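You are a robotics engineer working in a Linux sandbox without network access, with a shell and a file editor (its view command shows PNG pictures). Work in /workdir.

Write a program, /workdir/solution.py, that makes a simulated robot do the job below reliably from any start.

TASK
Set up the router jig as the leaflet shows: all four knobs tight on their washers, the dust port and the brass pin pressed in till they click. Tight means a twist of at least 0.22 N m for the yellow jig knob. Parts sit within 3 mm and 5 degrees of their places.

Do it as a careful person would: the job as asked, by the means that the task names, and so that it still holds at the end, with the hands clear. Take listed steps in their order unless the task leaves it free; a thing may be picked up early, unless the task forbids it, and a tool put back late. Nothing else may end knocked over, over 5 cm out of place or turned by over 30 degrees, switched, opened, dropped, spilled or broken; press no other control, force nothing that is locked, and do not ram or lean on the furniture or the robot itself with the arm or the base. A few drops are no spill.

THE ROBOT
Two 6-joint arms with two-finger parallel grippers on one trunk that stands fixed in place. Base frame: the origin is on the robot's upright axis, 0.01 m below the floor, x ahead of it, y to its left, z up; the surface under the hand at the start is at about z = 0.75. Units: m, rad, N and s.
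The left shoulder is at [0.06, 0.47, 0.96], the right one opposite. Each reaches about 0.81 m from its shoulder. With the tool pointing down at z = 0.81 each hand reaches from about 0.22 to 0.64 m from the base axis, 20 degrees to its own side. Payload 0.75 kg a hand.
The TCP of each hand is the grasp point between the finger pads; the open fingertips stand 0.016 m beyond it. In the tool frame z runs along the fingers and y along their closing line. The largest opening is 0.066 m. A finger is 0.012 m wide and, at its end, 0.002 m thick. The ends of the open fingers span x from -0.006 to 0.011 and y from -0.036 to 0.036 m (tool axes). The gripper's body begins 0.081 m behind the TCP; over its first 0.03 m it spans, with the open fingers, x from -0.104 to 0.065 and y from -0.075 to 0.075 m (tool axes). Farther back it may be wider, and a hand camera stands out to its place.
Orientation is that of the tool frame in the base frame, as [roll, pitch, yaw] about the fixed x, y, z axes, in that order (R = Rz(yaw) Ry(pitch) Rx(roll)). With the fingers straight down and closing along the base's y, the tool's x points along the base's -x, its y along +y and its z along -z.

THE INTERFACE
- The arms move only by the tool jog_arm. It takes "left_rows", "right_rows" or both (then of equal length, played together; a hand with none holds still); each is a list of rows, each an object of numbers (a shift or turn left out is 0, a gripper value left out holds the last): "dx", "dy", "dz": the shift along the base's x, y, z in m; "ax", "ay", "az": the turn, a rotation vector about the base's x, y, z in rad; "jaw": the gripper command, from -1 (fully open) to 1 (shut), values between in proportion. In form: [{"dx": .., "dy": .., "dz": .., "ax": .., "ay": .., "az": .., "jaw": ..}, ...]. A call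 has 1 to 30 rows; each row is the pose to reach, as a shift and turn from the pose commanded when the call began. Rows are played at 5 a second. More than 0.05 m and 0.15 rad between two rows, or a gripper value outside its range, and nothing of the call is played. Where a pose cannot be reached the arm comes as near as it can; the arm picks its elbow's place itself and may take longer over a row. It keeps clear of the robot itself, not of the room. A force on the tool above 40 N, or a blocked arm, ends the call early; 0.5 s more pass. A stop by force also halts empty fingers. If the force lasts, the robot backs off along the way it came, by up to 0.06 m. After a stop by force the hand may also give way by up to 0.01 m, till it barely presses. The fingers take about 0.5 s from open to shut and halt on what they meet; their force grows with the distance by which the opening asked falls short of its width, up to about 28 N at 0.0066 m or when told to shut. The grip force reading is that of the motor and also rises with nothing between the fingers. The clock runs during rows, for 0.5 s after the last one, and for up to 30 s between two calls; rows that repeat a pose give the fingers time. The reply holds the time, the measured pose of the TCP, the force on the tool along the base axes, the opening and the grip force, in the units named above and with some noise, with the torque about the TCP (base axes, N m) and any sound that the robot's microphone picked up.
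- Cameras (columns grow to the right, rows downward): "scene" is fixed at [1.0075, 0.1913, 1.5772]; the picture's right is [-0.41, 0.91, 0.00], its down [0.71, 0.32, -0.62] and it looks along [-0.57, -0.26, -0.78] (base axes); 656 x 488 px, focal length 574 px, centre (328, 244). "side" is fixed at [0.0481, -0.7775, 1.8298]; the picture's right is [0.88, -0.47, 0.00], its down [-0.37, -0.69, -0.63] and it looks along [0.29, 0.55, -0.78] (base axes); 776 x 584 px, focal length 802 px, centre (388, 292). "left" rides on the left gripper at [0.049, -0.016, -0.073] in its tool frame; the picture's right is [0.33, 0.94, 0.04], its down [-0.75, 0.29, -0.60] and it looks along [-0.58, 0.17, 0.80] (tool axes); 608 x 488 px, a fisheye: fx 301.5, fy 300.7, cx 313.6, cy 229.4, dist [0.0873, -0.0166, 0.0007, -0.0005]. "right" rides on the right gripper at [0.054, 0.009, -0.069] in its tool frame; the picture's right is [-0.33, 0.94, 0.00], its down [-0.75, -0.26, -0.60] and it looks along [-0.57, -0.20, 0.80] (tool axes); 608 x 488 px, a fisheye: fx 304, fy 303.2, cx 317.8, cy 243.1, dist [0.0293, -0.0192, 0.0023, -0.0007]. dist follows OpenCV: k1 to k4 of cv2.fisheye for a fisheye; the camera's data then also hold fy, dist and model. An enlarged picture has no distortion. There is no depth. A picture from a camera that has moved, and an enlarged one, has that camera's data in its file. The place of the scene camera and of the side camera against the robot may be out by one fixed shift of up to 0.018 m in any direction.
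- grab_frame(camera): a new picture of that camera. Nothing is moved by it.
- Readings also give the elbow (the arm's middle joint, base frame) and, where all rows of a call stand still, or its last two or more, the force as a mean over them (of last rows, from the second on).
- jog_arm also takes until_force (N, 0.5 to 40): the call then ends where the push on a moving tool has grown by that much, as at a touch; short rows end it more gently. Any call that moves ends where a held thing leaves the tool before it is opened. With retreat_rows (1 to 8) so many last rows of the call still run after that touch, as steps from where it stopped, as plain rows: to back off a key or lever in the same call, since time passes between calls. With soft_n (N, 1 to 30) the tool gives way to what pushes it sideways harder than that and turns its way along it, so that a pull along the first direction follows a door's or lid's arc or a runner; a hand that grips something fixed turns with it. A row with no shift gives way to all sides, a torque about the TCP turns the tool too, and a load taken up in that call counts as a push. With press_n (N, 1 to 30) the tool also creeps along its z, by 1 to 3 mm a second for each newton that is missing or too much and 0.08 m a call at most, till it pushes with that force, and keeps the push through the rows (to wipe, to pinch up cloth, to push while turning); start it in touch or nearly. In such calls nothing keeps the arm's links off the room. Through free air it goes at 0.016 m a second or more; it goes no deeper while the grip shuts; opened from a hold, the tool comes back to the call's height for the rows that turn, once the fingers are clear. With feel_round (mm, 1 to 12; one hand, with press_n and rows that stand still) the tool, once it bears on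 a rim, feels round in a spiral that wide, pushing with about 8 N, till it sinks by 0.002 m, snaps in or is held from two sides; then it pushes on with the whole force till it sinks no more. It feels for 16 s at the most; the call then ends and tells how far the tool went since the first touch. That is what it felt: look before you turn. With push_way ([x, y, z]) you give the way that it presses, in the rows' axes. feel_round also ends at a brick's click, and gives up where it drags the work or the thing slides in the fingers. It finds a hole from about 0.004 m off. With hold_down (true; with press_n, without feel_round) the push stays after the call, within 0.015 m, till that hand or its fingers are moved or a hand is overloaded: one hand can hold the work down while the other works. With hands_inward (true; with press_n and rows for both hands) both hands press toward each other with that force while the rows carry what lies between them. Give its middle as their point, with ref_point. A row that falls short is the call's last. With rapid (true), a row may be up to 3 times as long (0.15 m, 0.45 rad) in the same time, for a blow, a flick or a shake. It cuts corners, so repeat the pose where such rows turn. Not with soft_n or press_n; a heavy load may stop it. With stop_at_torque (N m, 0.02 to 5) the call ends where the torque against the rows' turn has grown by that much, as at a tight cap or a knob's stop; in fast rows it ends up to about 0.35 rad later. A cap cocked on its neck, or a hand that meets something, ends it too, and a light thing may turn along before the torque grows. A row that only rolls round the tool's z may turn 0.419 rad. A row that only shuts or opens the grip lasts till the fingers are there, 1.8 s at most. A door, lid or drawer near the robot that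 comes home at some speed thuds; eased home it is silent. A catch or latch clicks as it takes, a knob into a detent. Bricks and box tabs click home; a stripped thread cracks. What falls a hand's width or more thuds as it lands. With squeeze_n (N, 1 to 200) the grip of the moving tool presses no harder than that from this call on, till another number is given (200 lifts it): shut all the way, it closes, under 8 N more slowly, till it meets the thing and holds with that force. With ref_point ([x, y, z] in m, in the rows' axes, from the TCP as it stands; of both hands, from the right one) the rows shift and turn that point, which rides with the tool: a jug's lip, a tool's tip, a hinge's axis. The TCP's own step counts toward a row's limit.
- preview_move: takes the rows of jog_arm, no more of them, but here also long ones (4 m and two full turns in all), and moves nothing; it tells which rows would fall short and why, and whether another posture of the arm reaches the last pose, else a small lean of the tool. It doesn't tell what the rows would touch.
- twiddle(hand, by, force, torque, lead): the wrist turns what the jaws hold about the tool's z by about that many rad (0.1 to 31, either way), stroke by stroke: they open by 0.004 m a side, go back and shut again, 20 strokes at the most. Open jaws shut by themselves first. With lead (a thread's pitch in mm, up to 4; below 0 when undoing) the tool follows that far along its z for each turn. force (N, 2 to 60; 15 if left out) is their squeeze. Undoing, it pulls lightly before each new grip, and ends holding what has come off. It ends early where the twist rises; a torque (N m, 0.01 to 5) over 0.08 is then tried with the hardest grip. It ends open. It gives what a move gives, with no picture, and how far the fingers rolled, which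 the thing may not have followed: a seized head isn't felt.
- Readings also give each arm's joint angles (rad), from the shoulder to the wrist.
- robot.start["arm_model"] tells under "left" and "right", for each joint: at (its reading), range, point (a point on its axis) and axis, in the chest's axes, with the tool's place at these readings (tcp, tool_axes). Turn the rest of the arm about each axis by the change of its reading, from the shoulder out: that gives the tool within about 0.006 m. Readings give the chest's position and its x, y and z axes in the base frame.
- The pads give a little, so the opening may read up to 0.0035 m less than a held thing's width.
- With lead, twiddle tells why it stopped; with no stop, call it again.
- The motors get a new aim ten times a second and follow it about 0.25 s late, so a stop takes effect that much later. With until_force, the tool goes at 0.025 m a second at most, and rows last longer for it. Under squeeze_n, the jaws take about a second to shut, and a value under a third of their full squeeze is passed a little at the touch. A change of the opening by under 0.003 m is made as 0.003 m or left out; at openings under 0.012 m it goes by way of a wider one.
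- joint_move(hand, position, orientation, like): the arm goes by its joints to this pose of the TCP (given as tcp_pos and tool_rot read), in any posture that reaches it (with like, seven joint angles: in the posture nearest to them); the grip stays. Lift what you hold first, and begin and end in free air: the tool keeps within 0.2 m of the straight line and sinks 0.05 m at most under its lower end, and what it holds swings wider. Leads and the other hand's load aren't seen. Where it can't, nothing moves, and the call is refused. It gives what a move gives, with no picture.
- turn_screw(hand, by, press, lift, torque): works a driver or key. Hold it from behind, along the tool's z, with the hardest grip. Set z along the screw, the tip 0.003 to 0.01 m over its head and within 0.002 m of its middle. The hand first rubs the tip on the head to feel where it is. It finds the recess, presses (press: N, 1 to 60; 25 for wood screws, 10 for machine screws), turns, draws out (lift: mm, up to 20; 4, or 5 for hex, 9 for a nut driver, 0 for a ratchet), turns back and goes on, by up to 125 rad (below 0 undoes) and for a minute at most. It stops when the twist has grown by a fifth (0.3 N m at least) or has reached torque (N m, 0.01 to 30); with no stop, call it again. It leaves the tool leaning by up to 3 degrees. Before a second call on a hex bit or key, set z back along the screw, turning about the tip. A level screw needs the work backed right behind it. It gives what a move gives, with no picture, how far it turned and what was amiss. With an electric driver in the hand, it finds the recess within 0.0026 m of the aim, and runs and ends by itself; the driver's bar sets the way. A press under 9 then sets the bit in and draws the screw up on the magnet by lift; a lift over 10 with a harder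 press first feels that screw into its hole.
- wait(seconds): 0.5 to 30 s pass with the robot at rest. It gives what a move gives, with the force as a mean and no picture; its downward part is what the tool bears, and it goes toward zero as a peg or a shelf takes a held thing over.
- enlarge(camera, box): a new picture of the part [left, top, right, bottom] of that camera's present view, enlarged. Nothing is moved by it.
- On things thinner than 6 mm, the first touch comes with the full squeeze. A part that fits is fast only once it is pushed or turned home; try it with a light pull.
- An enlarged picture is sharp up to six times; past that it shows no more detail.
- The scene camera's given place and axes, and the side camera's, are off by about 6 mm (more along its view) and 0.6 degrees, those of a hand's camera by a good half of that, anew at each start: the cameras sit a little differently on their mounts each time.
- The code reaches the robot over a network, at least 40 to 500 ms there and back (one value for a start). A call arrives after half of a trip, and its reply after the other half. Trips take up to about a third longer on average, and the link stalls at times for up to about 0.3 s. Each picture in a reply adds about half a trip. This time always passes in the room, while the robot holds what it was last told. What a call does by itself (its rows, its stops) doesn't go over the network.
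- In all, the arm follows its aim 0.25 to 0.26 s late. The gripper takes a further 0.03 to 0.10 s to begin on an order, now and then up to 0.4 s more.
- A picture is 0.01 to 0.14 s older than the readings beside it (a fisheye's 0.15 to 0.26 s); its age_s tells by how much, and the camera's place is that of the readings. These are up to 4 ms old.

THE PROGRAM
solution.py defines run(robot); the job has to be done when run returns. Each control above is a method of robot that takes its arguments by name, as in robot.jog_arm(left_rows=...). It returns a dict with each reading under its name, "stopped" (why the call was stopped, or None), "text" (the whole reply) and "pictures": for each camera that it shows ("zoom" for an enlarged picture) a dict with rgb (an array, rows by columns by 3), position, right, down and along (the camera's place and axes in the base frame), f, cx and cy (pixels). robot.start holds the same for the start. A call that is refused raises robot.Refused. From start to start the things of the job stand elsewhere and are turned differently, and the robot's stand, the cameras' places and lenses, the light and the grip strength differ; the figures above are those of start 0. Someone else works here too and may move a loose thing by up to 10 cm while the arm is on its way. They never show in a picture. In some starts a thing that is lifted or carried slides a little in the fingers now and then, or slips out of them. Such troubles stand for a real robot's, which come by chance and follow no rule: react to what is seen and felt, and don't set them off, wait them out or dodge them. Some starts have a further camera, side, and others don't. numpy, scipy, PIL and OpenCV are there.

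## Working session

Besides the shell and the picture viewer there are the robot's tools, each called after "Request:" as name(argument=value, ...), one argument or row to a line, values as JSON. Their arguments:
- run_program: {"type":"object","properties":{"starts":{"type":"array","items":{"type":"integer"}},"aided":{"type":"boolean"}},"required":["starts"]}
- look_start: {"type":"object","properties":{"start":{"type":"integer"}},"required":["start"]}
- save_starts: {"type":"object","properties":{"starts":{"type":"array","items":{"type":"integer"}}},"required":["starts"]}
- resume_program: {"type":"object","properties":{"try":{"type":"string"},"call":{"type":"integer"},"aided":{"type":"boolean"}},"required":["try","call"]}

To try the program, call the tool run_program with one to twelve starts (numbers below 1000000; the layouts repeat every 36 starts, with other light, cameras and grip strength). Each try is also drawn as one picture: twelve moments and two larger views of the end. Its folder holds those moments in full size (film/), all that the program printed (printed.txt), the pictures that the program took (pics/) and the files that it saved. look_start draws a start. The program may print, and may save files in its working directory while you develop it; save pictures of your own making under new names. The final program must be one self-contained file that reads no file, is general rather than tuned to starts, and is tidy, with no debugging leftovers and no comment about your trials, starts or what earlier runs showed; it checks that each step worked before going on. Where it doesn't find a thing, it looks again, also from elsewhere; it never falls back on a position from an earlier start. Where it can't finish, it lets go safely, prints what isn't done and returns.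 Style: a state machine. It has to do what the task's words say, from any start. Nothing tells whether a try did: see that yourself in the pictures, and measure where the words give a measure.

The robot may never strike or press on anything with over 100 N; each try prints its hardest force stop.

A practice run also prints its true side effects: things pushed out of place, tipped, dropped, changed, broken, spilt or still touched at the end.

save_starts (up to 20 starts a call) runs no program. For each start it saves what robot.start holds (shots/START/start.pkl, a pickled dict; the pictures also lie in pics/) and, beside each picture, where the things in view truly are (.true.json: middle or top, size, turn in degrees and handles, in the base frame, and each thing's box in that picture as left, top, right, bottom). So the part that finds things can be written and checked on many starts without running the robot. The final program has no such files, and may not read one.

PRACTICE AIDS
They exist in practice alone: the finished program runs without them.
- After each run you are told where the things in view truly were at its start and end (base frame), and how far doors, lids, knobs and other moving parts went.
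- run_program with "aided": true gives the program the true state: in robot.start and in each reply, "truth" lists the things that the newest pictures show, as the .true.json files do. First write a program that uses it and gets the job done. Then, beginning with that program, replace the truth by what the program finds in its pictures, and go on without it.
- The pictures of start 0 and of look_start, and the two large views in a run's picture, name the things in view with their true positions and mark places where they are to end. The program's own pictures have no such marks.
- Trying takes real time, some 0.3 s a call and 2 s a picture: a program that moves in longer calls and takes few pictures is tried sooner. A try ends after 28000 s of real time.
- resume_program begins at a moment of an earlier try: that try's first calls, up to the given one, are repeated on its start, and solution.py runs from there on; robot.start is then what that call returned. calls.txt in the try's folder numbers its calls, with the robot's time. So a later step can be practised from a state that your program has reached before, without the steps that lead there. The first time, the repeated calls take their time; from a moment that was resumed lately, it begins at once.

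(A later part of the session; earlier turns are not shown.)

```bash
cd /workdir; cat src/a_geom.py src/b_shapes.py src/c_parts.py
```

```text
"""Sets up the router jig: pin, fence, dust port, combs, washers and knobs."""

import functools
import itertools
from dataclasses import dataclass, field

import cv2
import numpy as np
from scipy.optimize import least_squares
from scipy.spatial import ConvexHull
from scipy.spatial.transform import Rotation

MM = 1e-3
DEG = np.pi / 180
EX, EY, EZ = np.eye(3)


# ---------------------------------------------------------------- geometry

def norm(v):
    return float(np.linalg.norm(v))


def unit(v):
    return np.asarray(v, float) / (np.linalg.norm(v, axis=-1, keepdims=True) + 1e-12)


def lengths(vectors):
    return np.linalg.norm(vectors, axis=-1)


def lattice(*ticks):
    return np.array(list(itertools.product(*ticks)), float)


def wrap(angle, period=2 * np.pi):
    return (angle + period / 2) % period - period / 2


def rot(vector):
    return cv2.Rodrigues(np.array(vector, float))[0]


def rotvec(matrix):
    return Rotation.from_matrix(matrix[:3, :3]).as_rotvec()


def rot_between(a, b):
    """The smallest rotation that takes direction a to direction b."""
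    axis = np.cross(a, b)
    if norm(axis) < 1e-9:
        axis = np.cross(a, [0.6, 0.64, 0.48]) * 1e-9
    return rot(unit(axis) * angle_between(a, b))


def angle_between(a, b):
    return float(np.arctan2(norm(np.cross(a, b)), np.dot(a, b)))


def heading(vector):
    return float(np.arctan2(vector[1], vector[0]))


def level(angle):
    return np.array([np.cos(angle), np.sin(angle), 0.0])


def spin(axis, angles):
    """Rotations by each of the angles about one axis."""
    K = np.cross(np.eye(3), axis)
    angles = np.asarray(angles, float)[..., None, None]
    return np.eye(3) + np.sin(angles) * K + (1 - np.cos(angles)) * (K @ K)


def pose(position=(0, 0, 0), rotation=np.eye(3)):
    T = np.zeros(np.broadcast_shapes(np.shape(position)[:-1], np.shape(rotation)[:-2]) + (4, 4))
    T[..., :3, :3], T[..., :3, 3], T[..., 3, 3] = rotation, position, 1
    return T


def flat(position, yaw=0.0):
    return pose(position, spin(EZ, yaw))


def inv(T):
    return pose(-T[:3, :3].T @ T[:3, 3], T[:3, :3].T)


def apply(T, points):
    if T.ndim > 2:
        return points @ np.swapaxes(T[..., :3, :3], -1, -2) + T[..., None, :3, 3]
    return np.asarray(points, float) @ T[:3, :3].T + T[:3, 3]


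def shifted(T, shift):
    return pose(T[..., :3, 3] + shift, T[..., :3, :3])


def turned(T, rotation, about):
    return pose(about + rotation @ (T[:3, 3] - about), rotation @ T[:3, :3])


def moved(T, step):
    """T after a step: a shift of its origin and a turn about that origin."""
    return pose(T[:3, 3] + step[:3], rot(step[3:]) @ T[:3, :3])


def step_between(A, B):
    return np.r_[B[:3, 3] - A[:3, 3], rotvec(B[:3, :3] @ A[:3, :3].T)]


def blend(A, B, share):
    return moved(A, step_between(A, B) * share)


def tilt_of(T):
    return angle_between(T[:3, 2], EZ)


# ---------------------------------------------------------------- shapes

class Solids:
    """Convex bodies as stacked half spaces, for sight and clearance tests."""

    def __init__(self, planes=()):
        self.planes = list(planes)

    @classmethod
    def around(cls, *clouds):
        return cls(np.unique(ConvexHull(c).equations.round(7), axis=0) for c in clouds)

    def at(self, T, grow=0.0):
        placed = []
        for p in self.planes:
            n = p[:, :3] @ T[:3, :3].T
            placed.append(np.c_[n, p[:, 3] - n @ T[:3, 3] - grow])
        return Solids(placed)

    def __add__(self, other):
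        return Solids(self.planes + other.planes)

    def hide(self, eye, points):
        """Which of the points the bodies hide from the eye."""
        hidden = np.zeros(len(points), bool)
        for p in self.planes:
            start = p[:, :3] @ eye + p[:, 3]
            rate = (points - eye) @ p[:, :3].T
            t = -start / np.where(np.abs(rate) < 1e-12, 1e-12, rate)
            enter = np.where(rate < 0, t, 0).max(1)
            leave = np.where(rate >= 0, t, 1).min(1)
            hidden |= enter < np.minimum(leave, 1)
        return hidden

    def gap(self, points):
        """A lower bound of each point's distance to the bodies; negative inside."""
        gaps = [(points @ p[:, :3].T + p[:, 3]).max(1) for p in self.planes]
        return np.min(gaps, axis=0) if gaps else np.ones(len(points))


def circle(radius, centre=(0, 0), sides=40):
    a = np.arange(sides) * 2 * np.pi / sides
    return np.c_[np.cos(a), np.sin(a)] * radius + centre


def rectangle(x0, x1, y0, y1):
    return np.array([[x0, y0], [x1, y0], [x1, y1], [x0, y1]], float)


def ring(outline, z):
    return np.c_[outline, np.full(len(outline), z)]


class Shape:
    """The edges and the bulk of a part in its own frame, given in millimetres."""

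    def __init__(self, scale):
        self.unit = scale * MM
        self.edges = np.zeros((0, 14))
        self.solids = Solids()
        self.clouds = []

    @property
    def corners(self):
        return np.concatenate(self.clouds)

    def points(self):
        """Points all over the edges, a few millimetres apart."""
        points = np.concatenate([np.linspace(e[:3], e[3:6], int(norm(e[:3] - e[3:6]) / (6 * MM)) + 2) for e in self.edges])
        return points[np.unique(np.round(points / (6 * MM)), axis=0, return_index=True)[1]]

    def _add(self, a, b, n1, n2, sharp, weight):
        rows = np.c_[a * self.unit, b * self.unit, n1, n2, np.tile([sharp, weight], (len(a), 1))]
        self.edges = np.r_[self.edges, rows]

    def loft(self, rings, crisp, weight=1.0):
        """A skin over rings; crisp tells which rings show as lines even off the silhouette."""
        rings = np.array(rings, float)
        nxt = np.roll(rings, -1, axis=1)
        sides = unit(np.cross((nxt - rings)[:-1] + (nxt - rings)[1:], rings[1:] - rings[:-1]))
        cap = np.tile(EZ, (1, rings.shape[1], 1))
        faces = np.concatenate([-cap, sides, cap])
        for k in range(len(rings)):
            if crisp[k] is not None:
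                self._add(rings[k], nxt[k], faces[k], faces[k + 1], crisp[k], weight)
        for k, side in enumerate(sides):
            before = np.roll(side, 1, axis=0)
            self._add(rings[k], rings[k + 1], before, side, 0, weight)
        return self

    def bulk(self, *rings):
        cloud = np.concatenate(rings) * self.unit
        self.solids = self.solids + Solids.around(cloud)
        self.clouds.append(cloud)
        return self

    def block(self, outline, z0, z1, weight=1.0, crisp=(1, 1)):
        rings = ring(outline, z0), ring(outline, z1)
        return self.loft(rings, crisp, weight).bulk(*rings)

    def lathe(self, profile, centre=(0, 0), weight=1.0):
        """A convex turned body; profile lists (radius, height, crisp) from below."""
        self.loft([ring(circle(r, centre), z) for r, z, _ in profile], [c for *_, c in profile], weight)
        return self.bulk(*[ring(circle(r, centre, 12), z) for r, z, _ in profile])

    def line(self, points, facing, weight=1.0, closed=True):
        """A line that is drawn on a face, such as the rim of a hole."""
        a, b = np.array(points, float), np.roll(points, -1, axis=0)
        if not closed:
            a, b = a[:-1], b[:-1]
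        normal = np.tile(facing, (len(a), 1))
        self._add(a, b, normal, normal, 1, weight)
        return self

    def outline(self, T, view, spacing):
        """Evenly spaced points on the edges that face the view, with directions and weights."""
        eye = apply(inv(T), view.eye)
        a, b, n1, n2 = (self.edges[:, k:k + 3] for k in (0, 3, 6, 9))
        sight = unit(eye - (a + b) / 2)
        c1, c2 = (n1 * sight).sum(1), (n2 * sight).sum(1)
        front, back = np.maximum(c1, c2), np.minimum(c1, c2)
        silhouette = (front > 0) & (back <= 0)
        shown = silhouette | ((self.edges[:, 12] > 0) & (back > 0.05))
        a, b, sight = a[shown], b[shown], sight[shown]
        distance = np.linalg.norm(eye - (a + b) / 2, axis=1)
        length = np.linalg.norm(np.cross(b - a, sight), axis=1) / distance * view.f
        total = np.r_[0, np.cumsum(length)]
        marks = np.arange(spacing / 2, total[-1], max(spacing, total[-1] / 4000))
        k = np.searchsorted(total, marks, side="right") - 1
        points = a[k] + (b - a)[k] * ((marks - total[k]) / length[k])[:, None]
        keep = view.inside(apply(T, points))
        keep[keep] = ~self.solids.at(np.eye(4), -0.15 * MM).hide(eye, points[keep])
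        weight = self.edges[shown, 13] * np.where(silhouette[shown], 1, self.edges[shown, 12])
        return points[keep], unit(b - a)[k][keep], weight[k][keep]



# ---------------------------------------------------------------- the parts, in millimetres at full size

FENCE_STUDS = [(110, 55), (-110, 55)]
COMB_STUDS = [(88, -38), (-52, -38)]
PIN_HOLE, PORT_HOLE = (-132, 6), (0, 3)
BASE_HEIGHT, FENCE_HEIGHT, COMB_HEIGHT, WASHER_HEIGHT, BOARD_HEIGHT = 22, 40, 18, 9, 9.5
FENCE_STUD_HEIGHT, COMB_STUD_HEIGHT, DOWEL_HEIGHT, DOWEL_SPACING = 61.5, 39.6, 11.2, 42


def base_shape(scale):
    shape = Shape(scale).block(rectangle(-150, 150, -80, 80), 0.5 - BASE_HEIGHT, 0)
    shape.line(ring(circle(14.9, (0, 32)), 0), EZ, 2).line(ring(circle(4.1, PIN_HOLE), 0), EZ, 2)
    posts = [(spot, FENCE_STUD_HEIGHT) for spot in FENCE_STUDS] + [(spot, COMB_STUD_HEIGHT) for spot in COMB_STUDS]
    posts += [((x - DOWEL_SPACING, y), DOWEL_HEIGHT) for x, y in COMB_STUDS]
    for spot, top in posts:
        shape.lathe([(4, 0, None), (4, top - 1.6, 0), (2.6, top, 0)], spot)
    return shape


def fence_shape(scale):
    shape = Shape(scale).block(rectangle(-145, 145, -17, 17), 0, FENCE_HEIGHT)
    for x, _ in FENCE_STUDS:
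        shape.line(ring(circle(4.5, (x, 0)), FENCE_HEIGHT), EZ, 3)
    shape.line(ring(circle(10.2, PORT_HOLE), FENCE_HEIGHT), EZ, 3)
    return shape.line([(-20, -17, 0), (-20, -17, 24), (20, -17, 24), (20, -17, 0)], -EY, 2, closed=False)


def comb_shape(scale):
    shape = Shape(scale).block(rectangle(-64, 22, -16, 12), 0, COMB_HEIGHT)
    for x, (z, facing) in itertools.product((0, -DOWEL_SPACING), ((COMB_HEIGHT, EZ), (0, -EZ))):
        shape.line(ring(circle(4.5, (x, 0)), z), facing, 2)
    for k, x in enumerate(np.arange(22, -50, -7)):
        tooth = np.array([(x - 4, 12), (x, 12), (x - 13, 38), (x - 16, 38)])
        shape.block(tooth, 0, COMB_HEIGHT, 0.7 if k in (0, 10) else 0.12)
    return shape


def washer_shape(scale):
    shape = Shape(scale).lathe([(13.7, 0, 0), (14, 0.3, 1), (14, 8.7, 1), (13.7, WASHER_HEIGHT, 0)])
    return shape.line(ring(circle(4.45), WASHER_HEIGHT), EZ, 1.5).line(ring(circle(4.45), 0), -EZ, 1.5)


def knob_shape(scale):
    def star(radius):
        a = np.arange(72) * 2 * np.pi / 72
        return np.c_[np.cos(a), np.sin(a)] * (radius + 2.55 * np.cos(6 * a))[:, None]

    shape = Shape(scale).lathe([(11, 0, 0), (11, 9.2, None)])
    outer, inner = star(18.55), star(18.0)
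    shape.loft([ring(inner, 9.2), ring(outer, 9.8), ring(outer, 22), ring(inner, 22.6)], [0.5, 0, 0, 0.5])
    core = circle(16, sides=12)
    shape.bulk(ring(core, 9.2), ring(core, 22.6))
    for k in range(3):
        lobes = np.roll(outer, 4 - 12 * k, axis=0)[np.r_[0:9:2, 36:45:2]]
        shape.bulk(ring(lobes, 9.2), ring(lobes, 22.6))
    return shape.line(ring(circle(6.55), 22.6), EZ).line(ring(circle(4.3), 0), -EZ)


def pin_shape(scale):
    shape = Shape(scale).lathe([(2.7, -11, 0), (3.9, -9.8, 0), (3.9, 0, None)], weight=2)
    return shape.lathe([(7, 0, 0.5), (7, 29.7, 0), (6.2, 31.5, 0), (4.4, 32.3, 0)])


def port_shape(scale):
    shape = Shape(scale).lathe([(8.8, -10, 0), (9.9, -8.9, 0), (9.9, 0, None)], weight=1.5)
    shape.lathe([(15.5, 0, 0.3), (15.5, 3.6, 0.3)]).lathe([(13.5, 3.6, None), (13.5, 34, 0.3)])
    return shape.line(ring(circle(11), 34), EZ, 0.3)


def board_shape(scale):
    shape = Shape(scale).bulk(*(ring(rectangle(-420, 420, -165, 165), z) for z in (-BOARD_HEIGHT, 0)))
    shape.line(ring(rectangle(-417, 417, -162, 162), 0.1), EZ)
    for y, half in ((60, 17), (-40, 11)):
        shape.block(rectangle(-340 - half, -340 + half, y - half, y + half), 0, 12.5, 0.3)
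    return shape


# ---------------------------------------------------------------- the gripper, in its tool frame

WIDEST = 0.066
TIP, TIP_EDGE = 16.9, (-0.85, 9.3)
PAD_CENTRE = np.array([4.2, 0, 11.9]) * MM


def finger_section(z, opening, side):
    """The outline of a finger at z millimetres along the tool."""
    back = (TIP - z) / (TIP + 20)
    inner, outer = opening / MM / 2 + np.array([-0.27 + 3.4 * min(back, 1), 0.5 + 15.5 * min(back, 1.7)])
    bulge = 12 * np.clip(back - 1, 0, 0.5)
    x0, x1 = TIP_EDGE[0] - 12.35 * back, TIP_EDGE[1] + 7.9 * back + bulge
    return ring(rectangle(x0, x1, *sorted((side * inner, side * outer))), z)


def finger_shape(opening):
    shape = Shape(1)
    for side in (1, -1):
        root, bulge, middle, tip = (finger_section(z, opening, side) for z in (-81, -40, -20, TIP))
        shape.loft([middle, tip], [None, 0]).bulk(middle, tip).bulk(root, bulge, middle)
    return shape


# ---------------------------------------------------------------- kinds of parts and their seats

ROUND = 24
ON_SIDE = spin(EY, np.pi / 2)


@dataclass(frozen=True)
class Grip:
    """The deepest point of a pinch, the width there, and a frame with y across the pinch and z toward the hand."""
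    point: tuple
    width: float
    cost: float = 0.0
    frame: np.ndarray = field(default_factory=lambda: np.eye(3))


@dataclass(frozen=True, eq=False)
class Kind:
    name: str
    build: object
    sides: int
    grips: tuple
    rest: np.ndarray = field(default_factory=lambda: np.eye(3))


BOARD = Kind("parts board", board_shape, 1, ())
BASE = Kind("base", base_shape, 1, ())
PIN = Kind("brass pin", pin_shape, ROUND, (Grip((-5.5, 0, 20), 14, 0, ON_SIDE), Grip((0, 0, 14), 14)), ON_SIDE.T)
PORT = Kind("dust port", port_shape, ROUND, (Grip((-6, 0, 21), 27, 0, ON_SIDE), Grip((0, 0, 16), 27)),
            spin(EY, -93.8 * DEG))
FENCE = Kind("fence", fence_shape, 1, (Grip((0, 0, 27), 34), Grip((-27, 0, 24), 34, 3), Grip((27, 0, 24), 34, 3)))
COMB = Kind("comb", comb_shape, 1, (Grip((-21, 11, 4), 54), Grip((-21, 11, 10), 54, 2)))
WASHER = Kind("washer", washer_shape, ROUND, (Grip((0, 0, 1.5), 28), Grip((0, 0, 4), 28, 3)))
KNOB = Kind("knob", knob_shape, 6, (Grip((0, 0, 11), 36.4),))


@functools.lru_cache(maxsize=40)
def shape_of(kind, scale):
    return kind.build(scale)


def pinches(point, frame, leans):
    """Tool poses that put the fingertips' lowest corner at the point, leaning about the line of the pinch."""
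    lean, flip = lattice(leans, (0, np.pi)).T
    rotations = spin(EY, lean) @ spin(EZ, flip) @ DOWN
    corners = np.array([(x, 0, TIP) for x in TIP_EDGE]) * MM
    positions = -rotations @ PAD_CENTRE
    positions[:, 2] = -(corners @ np.swapaxes(rotations, 1, 2))[..., 2].min(1)
    return pose(point, frame) @ pose(positions, rotations)


@functools.lru_cache(maxsize=40)
def grasps_of(kind, scale):
    """The tool's poses on a part of this kind, with the width and the cost of each."""
    poses, widths, costs = [], [], []
    body = hand_points(0)[2][0]
    for grip in kind.grips:
        tools = pinches(np.array(grip.point) * scale * MM, grip.frame, np.arange(-50, 51, 5) * DEG)
        free = [T for T in tools if shape_of(kind, scale).solids.gap(apply(T, body)).min() > 8 * MM]
        poses += free
        widths += [grip.width * scale * MM] * len(free)
        costs += [grip.cost] * len(free)
    return np.array(poses), np.array(widths), np.array(costs)


@dataclass(eq=False)
class Seat:
    """A part's place on the base, and how far it slides down its guide to get there."""
    kind: Kind
    spot: tuple
    depth: float
    part: object = None
    done: bool = False


@dataclass(eq=False)
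class Part:
    kind: Kind
    T: np.ndarray
    failures: int = 0


def seats_in_order():
    stacks = [((x, y), FENCE_HEIGHT, FENCE_STUD_HEIGHT) for x, y in FENCE_STUDS]
    stacks += [((x, y), COMB_HEIGHT, COMB_STUD_HEIGHT) for x, y in COMB_STUDS]
    fence_y = FENCE_STUDS[0][1]
    seats = [Seat(PIN, (*PIN_HOLE, 0), 11), Seat(FENCE, (0, fence_y, 0), FENCE_STUD_HEIGHT),
             Seat(PORT, (PORT_HOLE[0], fence_y + PORT_HOLE[1], FENCE_HEIGHT), 10)]
    seats += [Seat(COMB, (*spot, 0), COMB_STUD_HEIGHT) for spot in COMB_STUDS]
    seats += [Seat(WASHER, (*spot, z), top - z) for spot, z, top in stacks]
    return seats + [Seat(KNOB, (*spot, z + WASHER_HEIGHT), top - z - WASHER_HEIGHT) for spot, z, top in stacks]
```

```bash
cd /workdir; cat src/d_vision.py src/e_kin.py src/f_arm.py
```

```text
# ---------------------------------------------------------------- fitting shapes to pictures

class View:
    """A picture without distortion and the pose of its camera."""

    def __init__(self, picture, T, cover=None):
        self.rgb = picture["rgb"]
        self.f, self.centre = picture["f"], np.array([picture["cx"], picture["cy"]]) - 0.5
        self.T = T
        self.cover = cover or Solids()
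        self.tone = self.rgb.astype(np.float32)
        self.smoothed = {}

    @property
    def eye(self):
        return self.T[:3, 3]

    def smooth(self, sigma):
        if sigma not in self.smoothed:
            self.smoothed[sigma] = cv2.GaussianBlur(self.tone, (0, 0), sigma)
        return self.smoothed[sigma]

    def project(self, points):
        c = (points - self.eye) @ self.T[:3, :3]
        return c[..., :2] / np.maximum(c[..., 2:], 1e-4) * self.f + self.centre

    def rays(self, pixels):
        xy = (np.asarray(pixels, float) - self.centre) / self.f
        return unit(np.concatenate([xy, np.ones_like(xy[..., :1])], -1) @ self.T[:3, :3].T)

    def inside(self, points, border=4):
        u = self.project(points)
        return ((u > border) & (u < np.array(self.rgb.shape[1::-1]) - 1 - border)).all(-1)

    def sees(self, points):
        return self.inside(points) & ~self.cover.hide(self.eye, points)

    def colours(self, points):
        return sample(self.rgb, self.project(points)[None])[0].astype(float)

    def normals(self, points, directions):
        along = unit(self.project(points + directions * 1e-4) - self.project(points))
        return np.c_[-along[:, 1], along[:, 0]]

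    def slopes(self, points, normals, origin):
        """How the points move along their normals (pixels) with a step of their body."""
        c = (points - self.eye) @ self.T[:3, :3]
        g = np.c_[normals, -(normals * c[:, :2]).sum(1) / c[:, 2]] * (self.f / c[:, 2:])
        g = g @ self.T[:3, :3].T
        return np.c_[g, np.cross(points - origin, g)]


def sample(image, pixels):
    pixels = pixels.astype(np.float32)
    return cv2.remap(image, pixels[..., 0], pixels[..., 1], cv2.INTER_LINEAR, borderMode=cv2.BORDER_REPLICATE)


def contrast_across(view, pixels, normals, reach, sigma):
    """The contrast across each edge point for offsets from -reach to reach along its normal."""
    offsets = np.arange(-reach - 1, reach + 2)
    lines = pixels[:, None] + normals[:, None] * offsets[:, None]
    sideways = (np.c_[normals[:, 1], -normals[:, 0]] * 1.5 * sigma)[:, None]
    left, middle, right = (sample(view.smooth(sigma), lines + k * sideways) for k in (-1, 0, 1))
    mean = (left + middle + right) / 3
    across = np.linalg.norm(mean[:, 2:] - mean[:, :-2], axis=2) / 2
    along = np.linalg.norm(left - right, axis=2)[:, 1:-1] / (3 * sigma)
    return np.maximum(across - 0.7 * along, 0) * sigma, mean[:, 1:-1].mean(2) + 40


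def edges_near(view, pixels, normals, reach, sigma, count=4):
    """The offsets and the strengths (0 to 1) of the clearest edges along each normal."""
    c, brightness = contrast_across(view, pixels, normals, reach + 1, sigma)
    before, here, after = c[:, :-2], c[:, 1:-1], c[:, 2:]
    peaks = np.where((here >= before) & (here > after) & (here > 0.8), here / brightness[:, 1:-1], 0)
    k = np.argsort(-peaks, axis=1)[:, :count]
    before, here, after, peaks = (np.take_along_axis(v, k, 1) for v in (before, here, after, peaks))
    offsets = k - reach + np.clip(0.5 * (before - after) / (before - 2 * here + after - 1e-9), -0.5, 0.5)
    return offsets, peaks ** 2 / (peaks ** 2 + 0.025 ** 2)


@dataclass
class Fit:
    T: np.ndarray
    support: float = 0.0
    points: int = 0
    information: np.ndarray = field(default_factory=lambda: np.zeros((6, 6)))


def doubt(shift, turn):
    """The information matrix of a pose that is known within these spreads."""
    return np.diag(1 / np.r_[np.broadcast_to(shift, 3), np.broadcast_to(turn, 3)] ** 2)


def visible_outline(shape, T, view, spacing, hiding=None):
    points, directions, weights = shape.outline(T, view, spacing)
    cover = view.cover + hiding if hiding else view.cover
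    keep = ~cover.hide(view.eye, apply(T, points))
    return points[keep], directions[keep], weights[keep]


def refine(shape, T, views, prior, reach=12, hiding=None, anchor=None):
    """The pose near T at which the shape's edges lie best on the edges in the views."""
    anchor = T if anchor is None else anchor
    fit = Fit(T)
    stages = [r for r in (32, 20, 12, 7, 4, 3) if r <= reach]
    for reach in stages:
        sigma = 2.0 if reach > 12 else 1.0
        found = []
        for view in views:
            points, directions, weights = visible_outline(shape, T, view, 4 if reach < 7 else 6, hiding)
            if len(points) >= 5:
                world = apply(T, points)
                pixels, normals = view.project(world), view.normals(world, directions @ T[:3, :3].T)
                found.append((view, points, weights, pixels, normals, *edges_near(view, pixels, normals, reach, sigma)))
        if not found:
            return Fit(T)
        for width in reach * np.array([0.7, 0.55, 0.45, 0.35, 0.3]):
            H, g, agreeing, total = np.zeros((6, 6)), np.zeros(6), 0.0, 0.0
            for view, points, weights, pixels, normals, offsets, strengths in found:
                world = apply(T, points)
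                misses = offsets - ((view.project(world) - pixels) * normals).sum(1)[:, None]
                votes = strengths * np.exp(-0.5 * (misses / width) ** 2)
                rows, best = np.arange(len(points)), votes.argmax(1)
                w = votes[rows, best] * weights * min(1.0, 60 / len(points)) / width ** 2
                J = view.slopes(world, normals, T[:3, 3])
                H += J.T @ (J * w[:, None])
                g += J.T @ (w * misses[rows, best])
                agreeing += ((strengths * np.exp(-0.5 * (misses / 1.5) ** 2)).max(1) * weights).sum()
                total += weights.sum()
            T = moved(T, np.linalg.solve(H + prior, g + prior @ step_between(T, anchor)))
        fit = Fit(T, float(agreeing / total), int(total), H)
    return fit


def best_shifts(shape, T, view, radius, hiding=None, count=3):
    """Poses like T, shifted across the line of sight by up to radius to where the edges match best."""
    points, directions, weights = visible_outline(shape, T, view, 7, hiding)
    if len(points) < 5:
        return []
    world = apply(T, points)
    pixels, normals = view.project(world), view.normals(world, directions @ T[:3, :3].T)
    middle = world.mean(0)
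    sight = unit(middle - view.eye)
    axes = np.array([unit(np.cross(sight, view.T[:3, 1]))])
    axes = np.r_[axes, np.cross(sight, axes)]
    slopes = view.slopes(world, normals, middle)[:, :3] @ axes.T
    per_metre = np.median(np.linalg.norm(slopes, axis=1))
    ticks = np.linspace(-radius, radius, int(np.clip(radius * per_metre / 2.5, 3, 30)) * 2 + 1)
    grid = np.stack(np.meshgrid(ticks, ticks), -1).reshape(-1, 2)
    width = max(2.0, (ticks[1] - ticks[0]) * per_metre * 0.7)
    shrink = 2 ** int(np.log2(width / 1.2))
    field_ = oriented_edges(view, shrink)
    angles = np.round(np.arctan2(normals[:, 1], normals[:, 0]) / np.pi * len(field_)).astype(int) % len(field_)
    spots = np.round((view.project(world[None] + (grid @ axes)[:, None]) + 0.5) / shrink - 0.5).astype(int)
    spots = np.clip(spots, 0, np.array(field_.shape[:0:-1]) - 1)
    scores = (field_[angles, spots[..., 1], spots[..., 0]] @ weights).reshape(len(ticks), -1).astype(np.float32)
    peaks = np.where(scores >= cv2.dilate(scores, np.ones((5, 5))), scores, 0).ravel()
    return [(peaks[k] / weights.sum(), shifted(T, grid[k] @ axes)) for k in np.argsort(-peaks)[:count] if peaks[k] > 0]


def oriented_edges(view, shrink, ways=12):
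    """For each direction of an edge's normal, how clearly such an edge runs near each pixel."""
    if ("edges", shrink) not in view.smoothed:
        image = cv2.resize(view.smooth(1.0), None, fx=1 / shrink, fy=1 / shrink, interpolation=cv2.INTER_AREA)
        image = np.log(image + 40)
        gx, gy = (cv2.Sobel(image, cv2.CV_32F, *d) / 8 for d in ((1, 0), (0, 1)))
        xx, yy, xy = (gx * gx).sum(2), (gy * gy).sum(2), (gx * gy).sum(2)
        power, way = np.hypot(xx - yy, 2 * xy), np.arctan2(2 * xy, xx - yy) / 2
        strength = power / (power + 0.04 ** 2)
        view.smoothed["edges", shrink] = np.array([
            cv2.GaussianBlur(strength * np.cos(way - k * np.pi / ways).astype(np.float32) ** 16, (0, 0), 0.8)
            for k in range(ways)])
    return view.smoothed["edges", shrink]


def locate(shape, guesses, view, prior, radius, hiding=None, tries=3):
    """The best fit of the shape within radius of any of the guessed poses."""
    starts = [s for T in guesses for s in best_shifts(shape, T, view, radius, hiding)]
    starts.sort(key=lambda s: -s[0])
    fits = [refine(shape, T, [view], prior, 20, hiding) for _, T in starts[:tries]]
    return max(fits, key=lambda fit: fit.support, default=Fit(guesses[0]))



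# ---------------------------------------------------------------- arm kinematics

UPPER, CRANK, FOREARM, WRIST = 0.3, 0.05955, 0.3, 0.1997
LOWEST = np.array([-2.0, -1.6, 0.45, -2.6, 0.3, -2.9])
HIGHEST = np.array([2.0, 1.12, 2.9, 2.6, 2.08, 2.9])
ENCODER = 2 * np.pi / 4096
DOWN = np.diag([-1.0, 1.0, -1.0])


class Chain:
    """Kinematics of one arm, for single poses or stacks of them; the left arm mirrors the right one."""

    def __init__(self, shoulder):
        self.shoulder = np.array(shoulder, float)
        self.side = 1.0 if shoulder[1] < 0 else -1.0

    def frames(self, q):
        """The joints' points and axes, and the pose of the tool."""
        s, q = self.side, np.moveaxis(q, -1, 0)
        turn = spin(EZ, s * q[0])
        elbow = self.shoulder + turn @ spin(EY, q[1]) @ np.array([CRANK, 0, UPPER])
        fore = turn @ spin(EY, q[1] + q[2] - np.pi / 2) @ spin(EX, s * q[3])
        wrist = elbow + fore[..., 0] * FOREARM
        hand = fore @ spin(EY, q[4]) @ spin(EX, s * q[5])
        points = [self.shoulder, self.shoulder, elbow, wrist, wrist, wrist]
        axes = [s * EZ, turn[..., 1], turn[..., 1], s * fore[..., 0], fore[..., 1], s * hand[..., 0]]
        return points, axes, pose(wrist + hand[..., 0] * WRIST, hand @ spin(EY, np.pi / 2))

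    def tool(self, q):
        return self.frames(q)[2]

    def jacobian(self, q, point):
        points, axes, _ = self.frames(q)
        return np.r_[np.cross(axes, point - np.array(points)).T, np.transpose(axes)]

    def joints(self, T):
        """The joint angles for a tool pose, with the elbow up; NaN where it is out of reach."""
        s, link, crank = self.side, np.hypot(UPPER, CRANK), np.arctan2(CRANK, UPPER)
        x, y, z = np.moveaxis(T[..., :3, 3] - T[..., :3, 2] * WRIST - self.shoulder, -1, 0)
        bend = (x * x + y * y + z * z - link ** 2 - FOREARM ** 2) / (2 * link * FOREARM)
        bend = np.arccos(np.where(np.abs(bend) <= 1, bend, np.nan))
        yaw = np.arctan2(y, x)
        pitch = np.arctan2(np.hypot(x, y), z) - np.arctan2(FOREARM * np.sin(bend), link + FOREARM * np.cos(bend))
        M = spin(EY, np.pi / 2 - pitch - bend) @ spin(EZ, -yaw) @ T[..., :3, :3] @ spin(EY, -np.pi / 2)
        roll, twist = np.arctan2(M[..., 1, 0], -M[..., 2, 0]), np.arctan2(M[..., 0, 1], M[..., 0, 2])
        nod = np.arccos(np.clip(M[..., 0, 0], -1, 1))
        return np.stack([s * yaw, pitch - crank, bend + crank, s * roll, nod, s * twist], -1)


# ---------------------------------------------------------------- one arm

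class Setback(Exception):
    """A step that did not come out as planned."""


def camera_pose(picture):
    u, _, vt = np.linalg.svd(np.c_[picture["right"], picture["down"], picture["along"]])
    return pose(picture["position"], u @ vt)


class Arm:
    """Moves an arm to true poses, allowing for its joints' offsets and friction."""

    def __init__(self, robot, name):
        self.robot, self.name = robot, name
        start = robot.start
        self.chain = Chain(np.add(start["chest position"], start["arm_model"][name]["point"][1]))
        self.lens = start["pictures"][name]
        self.note(start)
        self.rated_mount = inv(self.chain.tool(self.reading)) @ camera_pose(self.lens)
        self.errors = np.zeros(12)
        self.aim, self.ways = None, np.zeros(6)
        self.opening = WIDEST

    def note(self, reply):
        self.reply = reply
        self.reading = np.delete(reply[self.name + "_joint angles"], 2)
        self.width = reply[self.name + "_grip_width"]

    @property
    def offsets(self):
        return self.errors[:6]

    @property
    def mount(self):
        return moved(self.rated_mount, self.errors[6:])

    @property
    def tool(self):
        return self.chain.tool(self.reading + self.offsets)

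    def joints(self, T):
        """The joint readings at which the tool truly is at T."""
        return self.chain.joints(T) - self.offsets

    def reaches(self, T, margin=0.0):
        q = self.joints(T)
        return ((q > LOWEST + margin) & (q < HIGHEST - margin)).all(-1)

    # ------------------------------------------------------------ moving

    def lag(self, q, ways):
        """How far the aim has to lead each joint when it turns these ways."""
        lever = norm((self.chain.tool(q)[:3, 3] - self.chain.shoulder)[:2])
        rising = np.array([2.5, 1 - 15 * lever, 2, 2.5, 3, 4]) * MM
        falling = np.array([-2.5, -10 - 65 * lever, -11.5, -2.5, -5.5, -2]) * MM
        return (rising + falling) / 2 + ways * (rising - falling) / 2

    def resume(self):
        """Gives the arm a known aim again, where it stands."""
        self.aim, self.ways = self.reading + self.lag(self.reading, 0), np.zeros(6)
        T = self.chain.tool(self.aim)
        angles = Rotation.from_matrix(T[:3, :3]).as_euler("xyz")
        try:
            self.note(self.robot.joint_move(hand=self.name, position=T[:3, 3].tolist(), orientation=angles.tolist(),
                                            like=np.insert(self.aim, 2, 0).tolist()))
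        except self.robot.Refused:
            pass

    def jog(self, steps, opening=None, **options):
        """Plays steps from the present aim; tells whether all of them were played."""
        rows = [dict(zip(("dx", "dy", "dz", "ax", "ay", "az"), map(float, step))) for step in steps]
        if opening is not None:
            self.opening = float(np.clip(opening, 0, WIDEST))
            rows[0]["jaw"] = 1 - 2 * self.opening / WIDEST
        self.note(self.robot.jog_arm(**{self.name + "_rows": rows}, **options))
        whole = not self.reply["stopped"] and "out of reach" not in self.reply["text"]
        if options or not whole:
            self.aim = None
        return whole

    def play(self, aims, opening=None):
        rows, before = [], self.aim
        for aim in aims:
            step = step_between(self.chain.tool(before), self.chain.tool(aim))
            count = int(max(norm(step[:3]) / 0.044, norm(step[3:]) / 0.135)) + 1
            rows += list(np.linspace(before, aim, count + 1)[1:])
            before = aim
        for batch in np.array_split(np.array(rows), (len(rows) + 21) // 22):
            origin = self.chain.tool(self.aim)
            if not self.jog([step_between(origin, T) for T in self.chain.tool(batch)], opening):
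                raise Setback(f"the {self.name} arm's move ended early: {self.reply['stopped'] or 'out of reach'}")
            self.aim, opening = batch[-1], None

    def follow(self, path, opening=None):
        """Takes the joints through these readings."""
        if self.aim is None:
            self.resume()
        aims, before, ways = [], self.reading, self.ways
        idle = np.abs(np.array(path) - before).max(0) < 0.6 * ENCODER
        surplus = np.clip(self.aim - before - self.lag(before, ways), -0.008, 0.008)
        for q in path:
            now = np.where(idle | (q == before), ways, np.sign(q - before))
            surplus = np.where(now == ways, surplus * np.exp(-np.abs(q - before) / 0.3), 0)
            aims.append(np.where(idle, self.aim, q + self.lag(q, now) + surplus))
            before, ways = q, now
        self.play(aims + aims[-1:], opening)
        self.ways = ways

    def glide(self, goal, stride=0.012, opening=None):
        """Moves the tool along a straight line."""
        step = step_between(self.tool, goal)
        count = int(max(norm(step[:3]) / stride, norm(step[3:]) / 0.1)) + 1
        path = self.joints(np.array([moved(self.tool, step * k / count) for k in range(1, count + 1)]))
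        if not ((path > LOWEST - 0.1) & (path < HIGHEST + 0.09)).all():
            raise Setback(f"the {self.name} arm can't follow a straight line there")
        self.follow(path, opening)

    def trim(self, goal, point, tolerance=0.5 * MM, tries=3):
        """Brings a point of the tool to its goal, across the vertical by the wrist, which is finest."""
        for _ in range(tries):
            here = apply(self.tool, point)
            miss = np.r_[apply(goal, point) - here, step_between(self.tool, goal)[3:]]
            if norm(miss[:2]) < tolerance and abs(miss[2]) < 2 * tolerance and norm(miss[3:]) < 25 * tolerance:
                return
            J = self.chain.jacobian(self.reading + self.offsets, here)
            change = self.joints(goal) - self.reading
            if np.isnan(change).any():
                return
            change[:3] *= np.abs(change[:3]) > 1.6 * ENCODER
            weights = np.array([1, 1, 0.3, 0.03, 0.03, 0.1])
            change[3:] += np.linalg.lstsq(J[:, 3:] * weights[:, None], (miss - J @ change) * weights, rcond=None)[0]
            self.follow([self.reading + change])

    def grip(self, opening):
        self.jog(np.zeros((2, 6)), opening)

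    # ------------------------------------------------------------ looking

    def pixels(self, points):
        """Where points in the camera's frame fall in its fisheye picture."""
        lens, across = self.lens, lengths(points[..., :2]) + 1e-9
        angle = np.arctan2(across, points[..., 2])
        bent = angle * np.polyval(np.r_[lens["dist"][::-1], 1], np.minimum(angle, 1.3) ** 2)
        return points[..., :2] * (bent / across)[..., None] * [lens["f"], lens["fy"]] + [lens["cx"], lens["cy"]]

    @property
    def field(self):
        """The corners of the part of the picture that is used."""
        return np.array([[self.lens["cx"] - 240, 0], [self.lens["cx"] + 240, self.lens["cy"] + 170]])

    def look(self, points=None, pad=0.0):
        """An undistorted picture of these points and the room within pad of them, or of everything."""
        low, high = self.field
        if points is not None:
            seen = apply(inv(self.tool @ self.mount), points)
            spots, border = self.pixels(seen), 6 + pad / lengths(seen).min() * self.lens["f"]
            middle, half = (spots.max(0) + spots.min(0)) / 2, np.maximum(np.ptp(spots, axis=0) / 2 + border, 40)
            low, high = np.clip(middle - half, low, high - 60), np.clip(middle + half, low + 60, high)
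        reply = self.robot.enlarge(camera=self.name, box=[int(v) for v in (*low, *high)])
        return self.view(reply["pictures"]["zoom"], self.reading, self.width)

    def view(self, picture, reading, width):
        tool = self.chain.tool(reading + self.offsets)
        view = View(picture, tool @ self.mount, finger_shape(width).solids.at(tool, 1.5 * MM))
        view.source = self, picture, reading, width
        return view


class Calibration:
    """Finds the joints' offsets, the cameras' mounts and the jig's size from pictures of the base."""

    def __init__(self, arms):
        self.arms = arms
        self.scale = 0.96
        self.places = []
        self.sightings = []
        self.mounts = {}

    def see_fingers(self, arm, views):
        views = [View(view.source[1], arm.rated_mount) for view in views]
        shape, prior = finger_shape(WIDEST), doubt(3 * MM, 0.004)
        starts = [locate(shape, [np.eye(4)], view, prior, 9 * MM).T for view in views]
        fit = max((refine(shape, T, views, prior, 7, anchor=np.eye(4)) for T in starts), key=lambda f: f.support)
        if fit.support > 0.4:
            self.mounts[arm] = inv(fit.T) @ arm.rated_mount

    def see_base(self, view, T):
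        """Adds a sighting of the base at its latest place."""
        arm, _, reading, _ = view.source
        seen = inv(view.T) @ T
        self.sightings.append((arm, reading, seen[:3, 3] / self.scale, seen[:3, :3], len(self.places) - 1))

    @property
    def base(self):
        return flat(self.places[-1][:3], self.places[-1][3])

    def solve(self):
        spreads = np.r_[np.full(6, 0.05), np.full(3, 3.5 * MM), np.full(3, 0.006)]
        groups = [[np.array(column) for column in zip(*[s[1:] for s in self.sightings if s[0] is arm])]
                  for arm in self.arms]
        guesses = np.array(self.places)

        def misses(x):
            scale, places = x[24], x[25:].reshape(-1, 4)
            out = [[(scale - 0.96) / 0.04], np.diff(places[:, 2]) / (0.2 * MM), (places - guesses).ravel()]
            for arm, errors, group in zip(self.arms, x[:24].reshape(2, 12), groups):
                mount = moved(arm.rated_mount, errors[6:])
                out.append(errors / spreads)
                if arm in self.mounts:
                    tips = [pose(-PAD_CENTRE) @ M for M in (mount, self.mounts[arm])]
                    step = step_between(np.eye(4), tips[0] @ inv(tips[1]))
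                    out.append(step / np.repeat([0.25 * MM, 0.005], 3))
                if group:
                    readings, positions, rotations, place = group
                    seen = arm.chain.tool(readings + errors[:6]) @ mount @ pose(positions * scale, rotations)
                    turns = seen[:, :3, :3] @ spin(EZ, -places[place, 3])
                    turns = (turns - np.swapaxes(turns, 1, 2))[:, [2, 0, 1], [1, 2, 0]] / 2
                    out += [(seen[:, :3, 3] - places[place, :3]).ravel() / (0.5 * MM), turns.ravel() / 0.003]
            return np.concatenate(out)

        x = np.concatenate([arm.errors for arm in self.arms] + [[self.scale]] + self.places)
        x = least_squares(misses, x, loss="soft_l1", f_scale=2.5, x_scale=0.01, max_nfev=40).x
        for arm, errors in zip(self.arms, x[:24].reshape(2, 12)):
            arm.errors = errors
        self.scale, self.places = x[24], list(x[25:].reshape(-1, 4))
        self.misses = misses(x)
```

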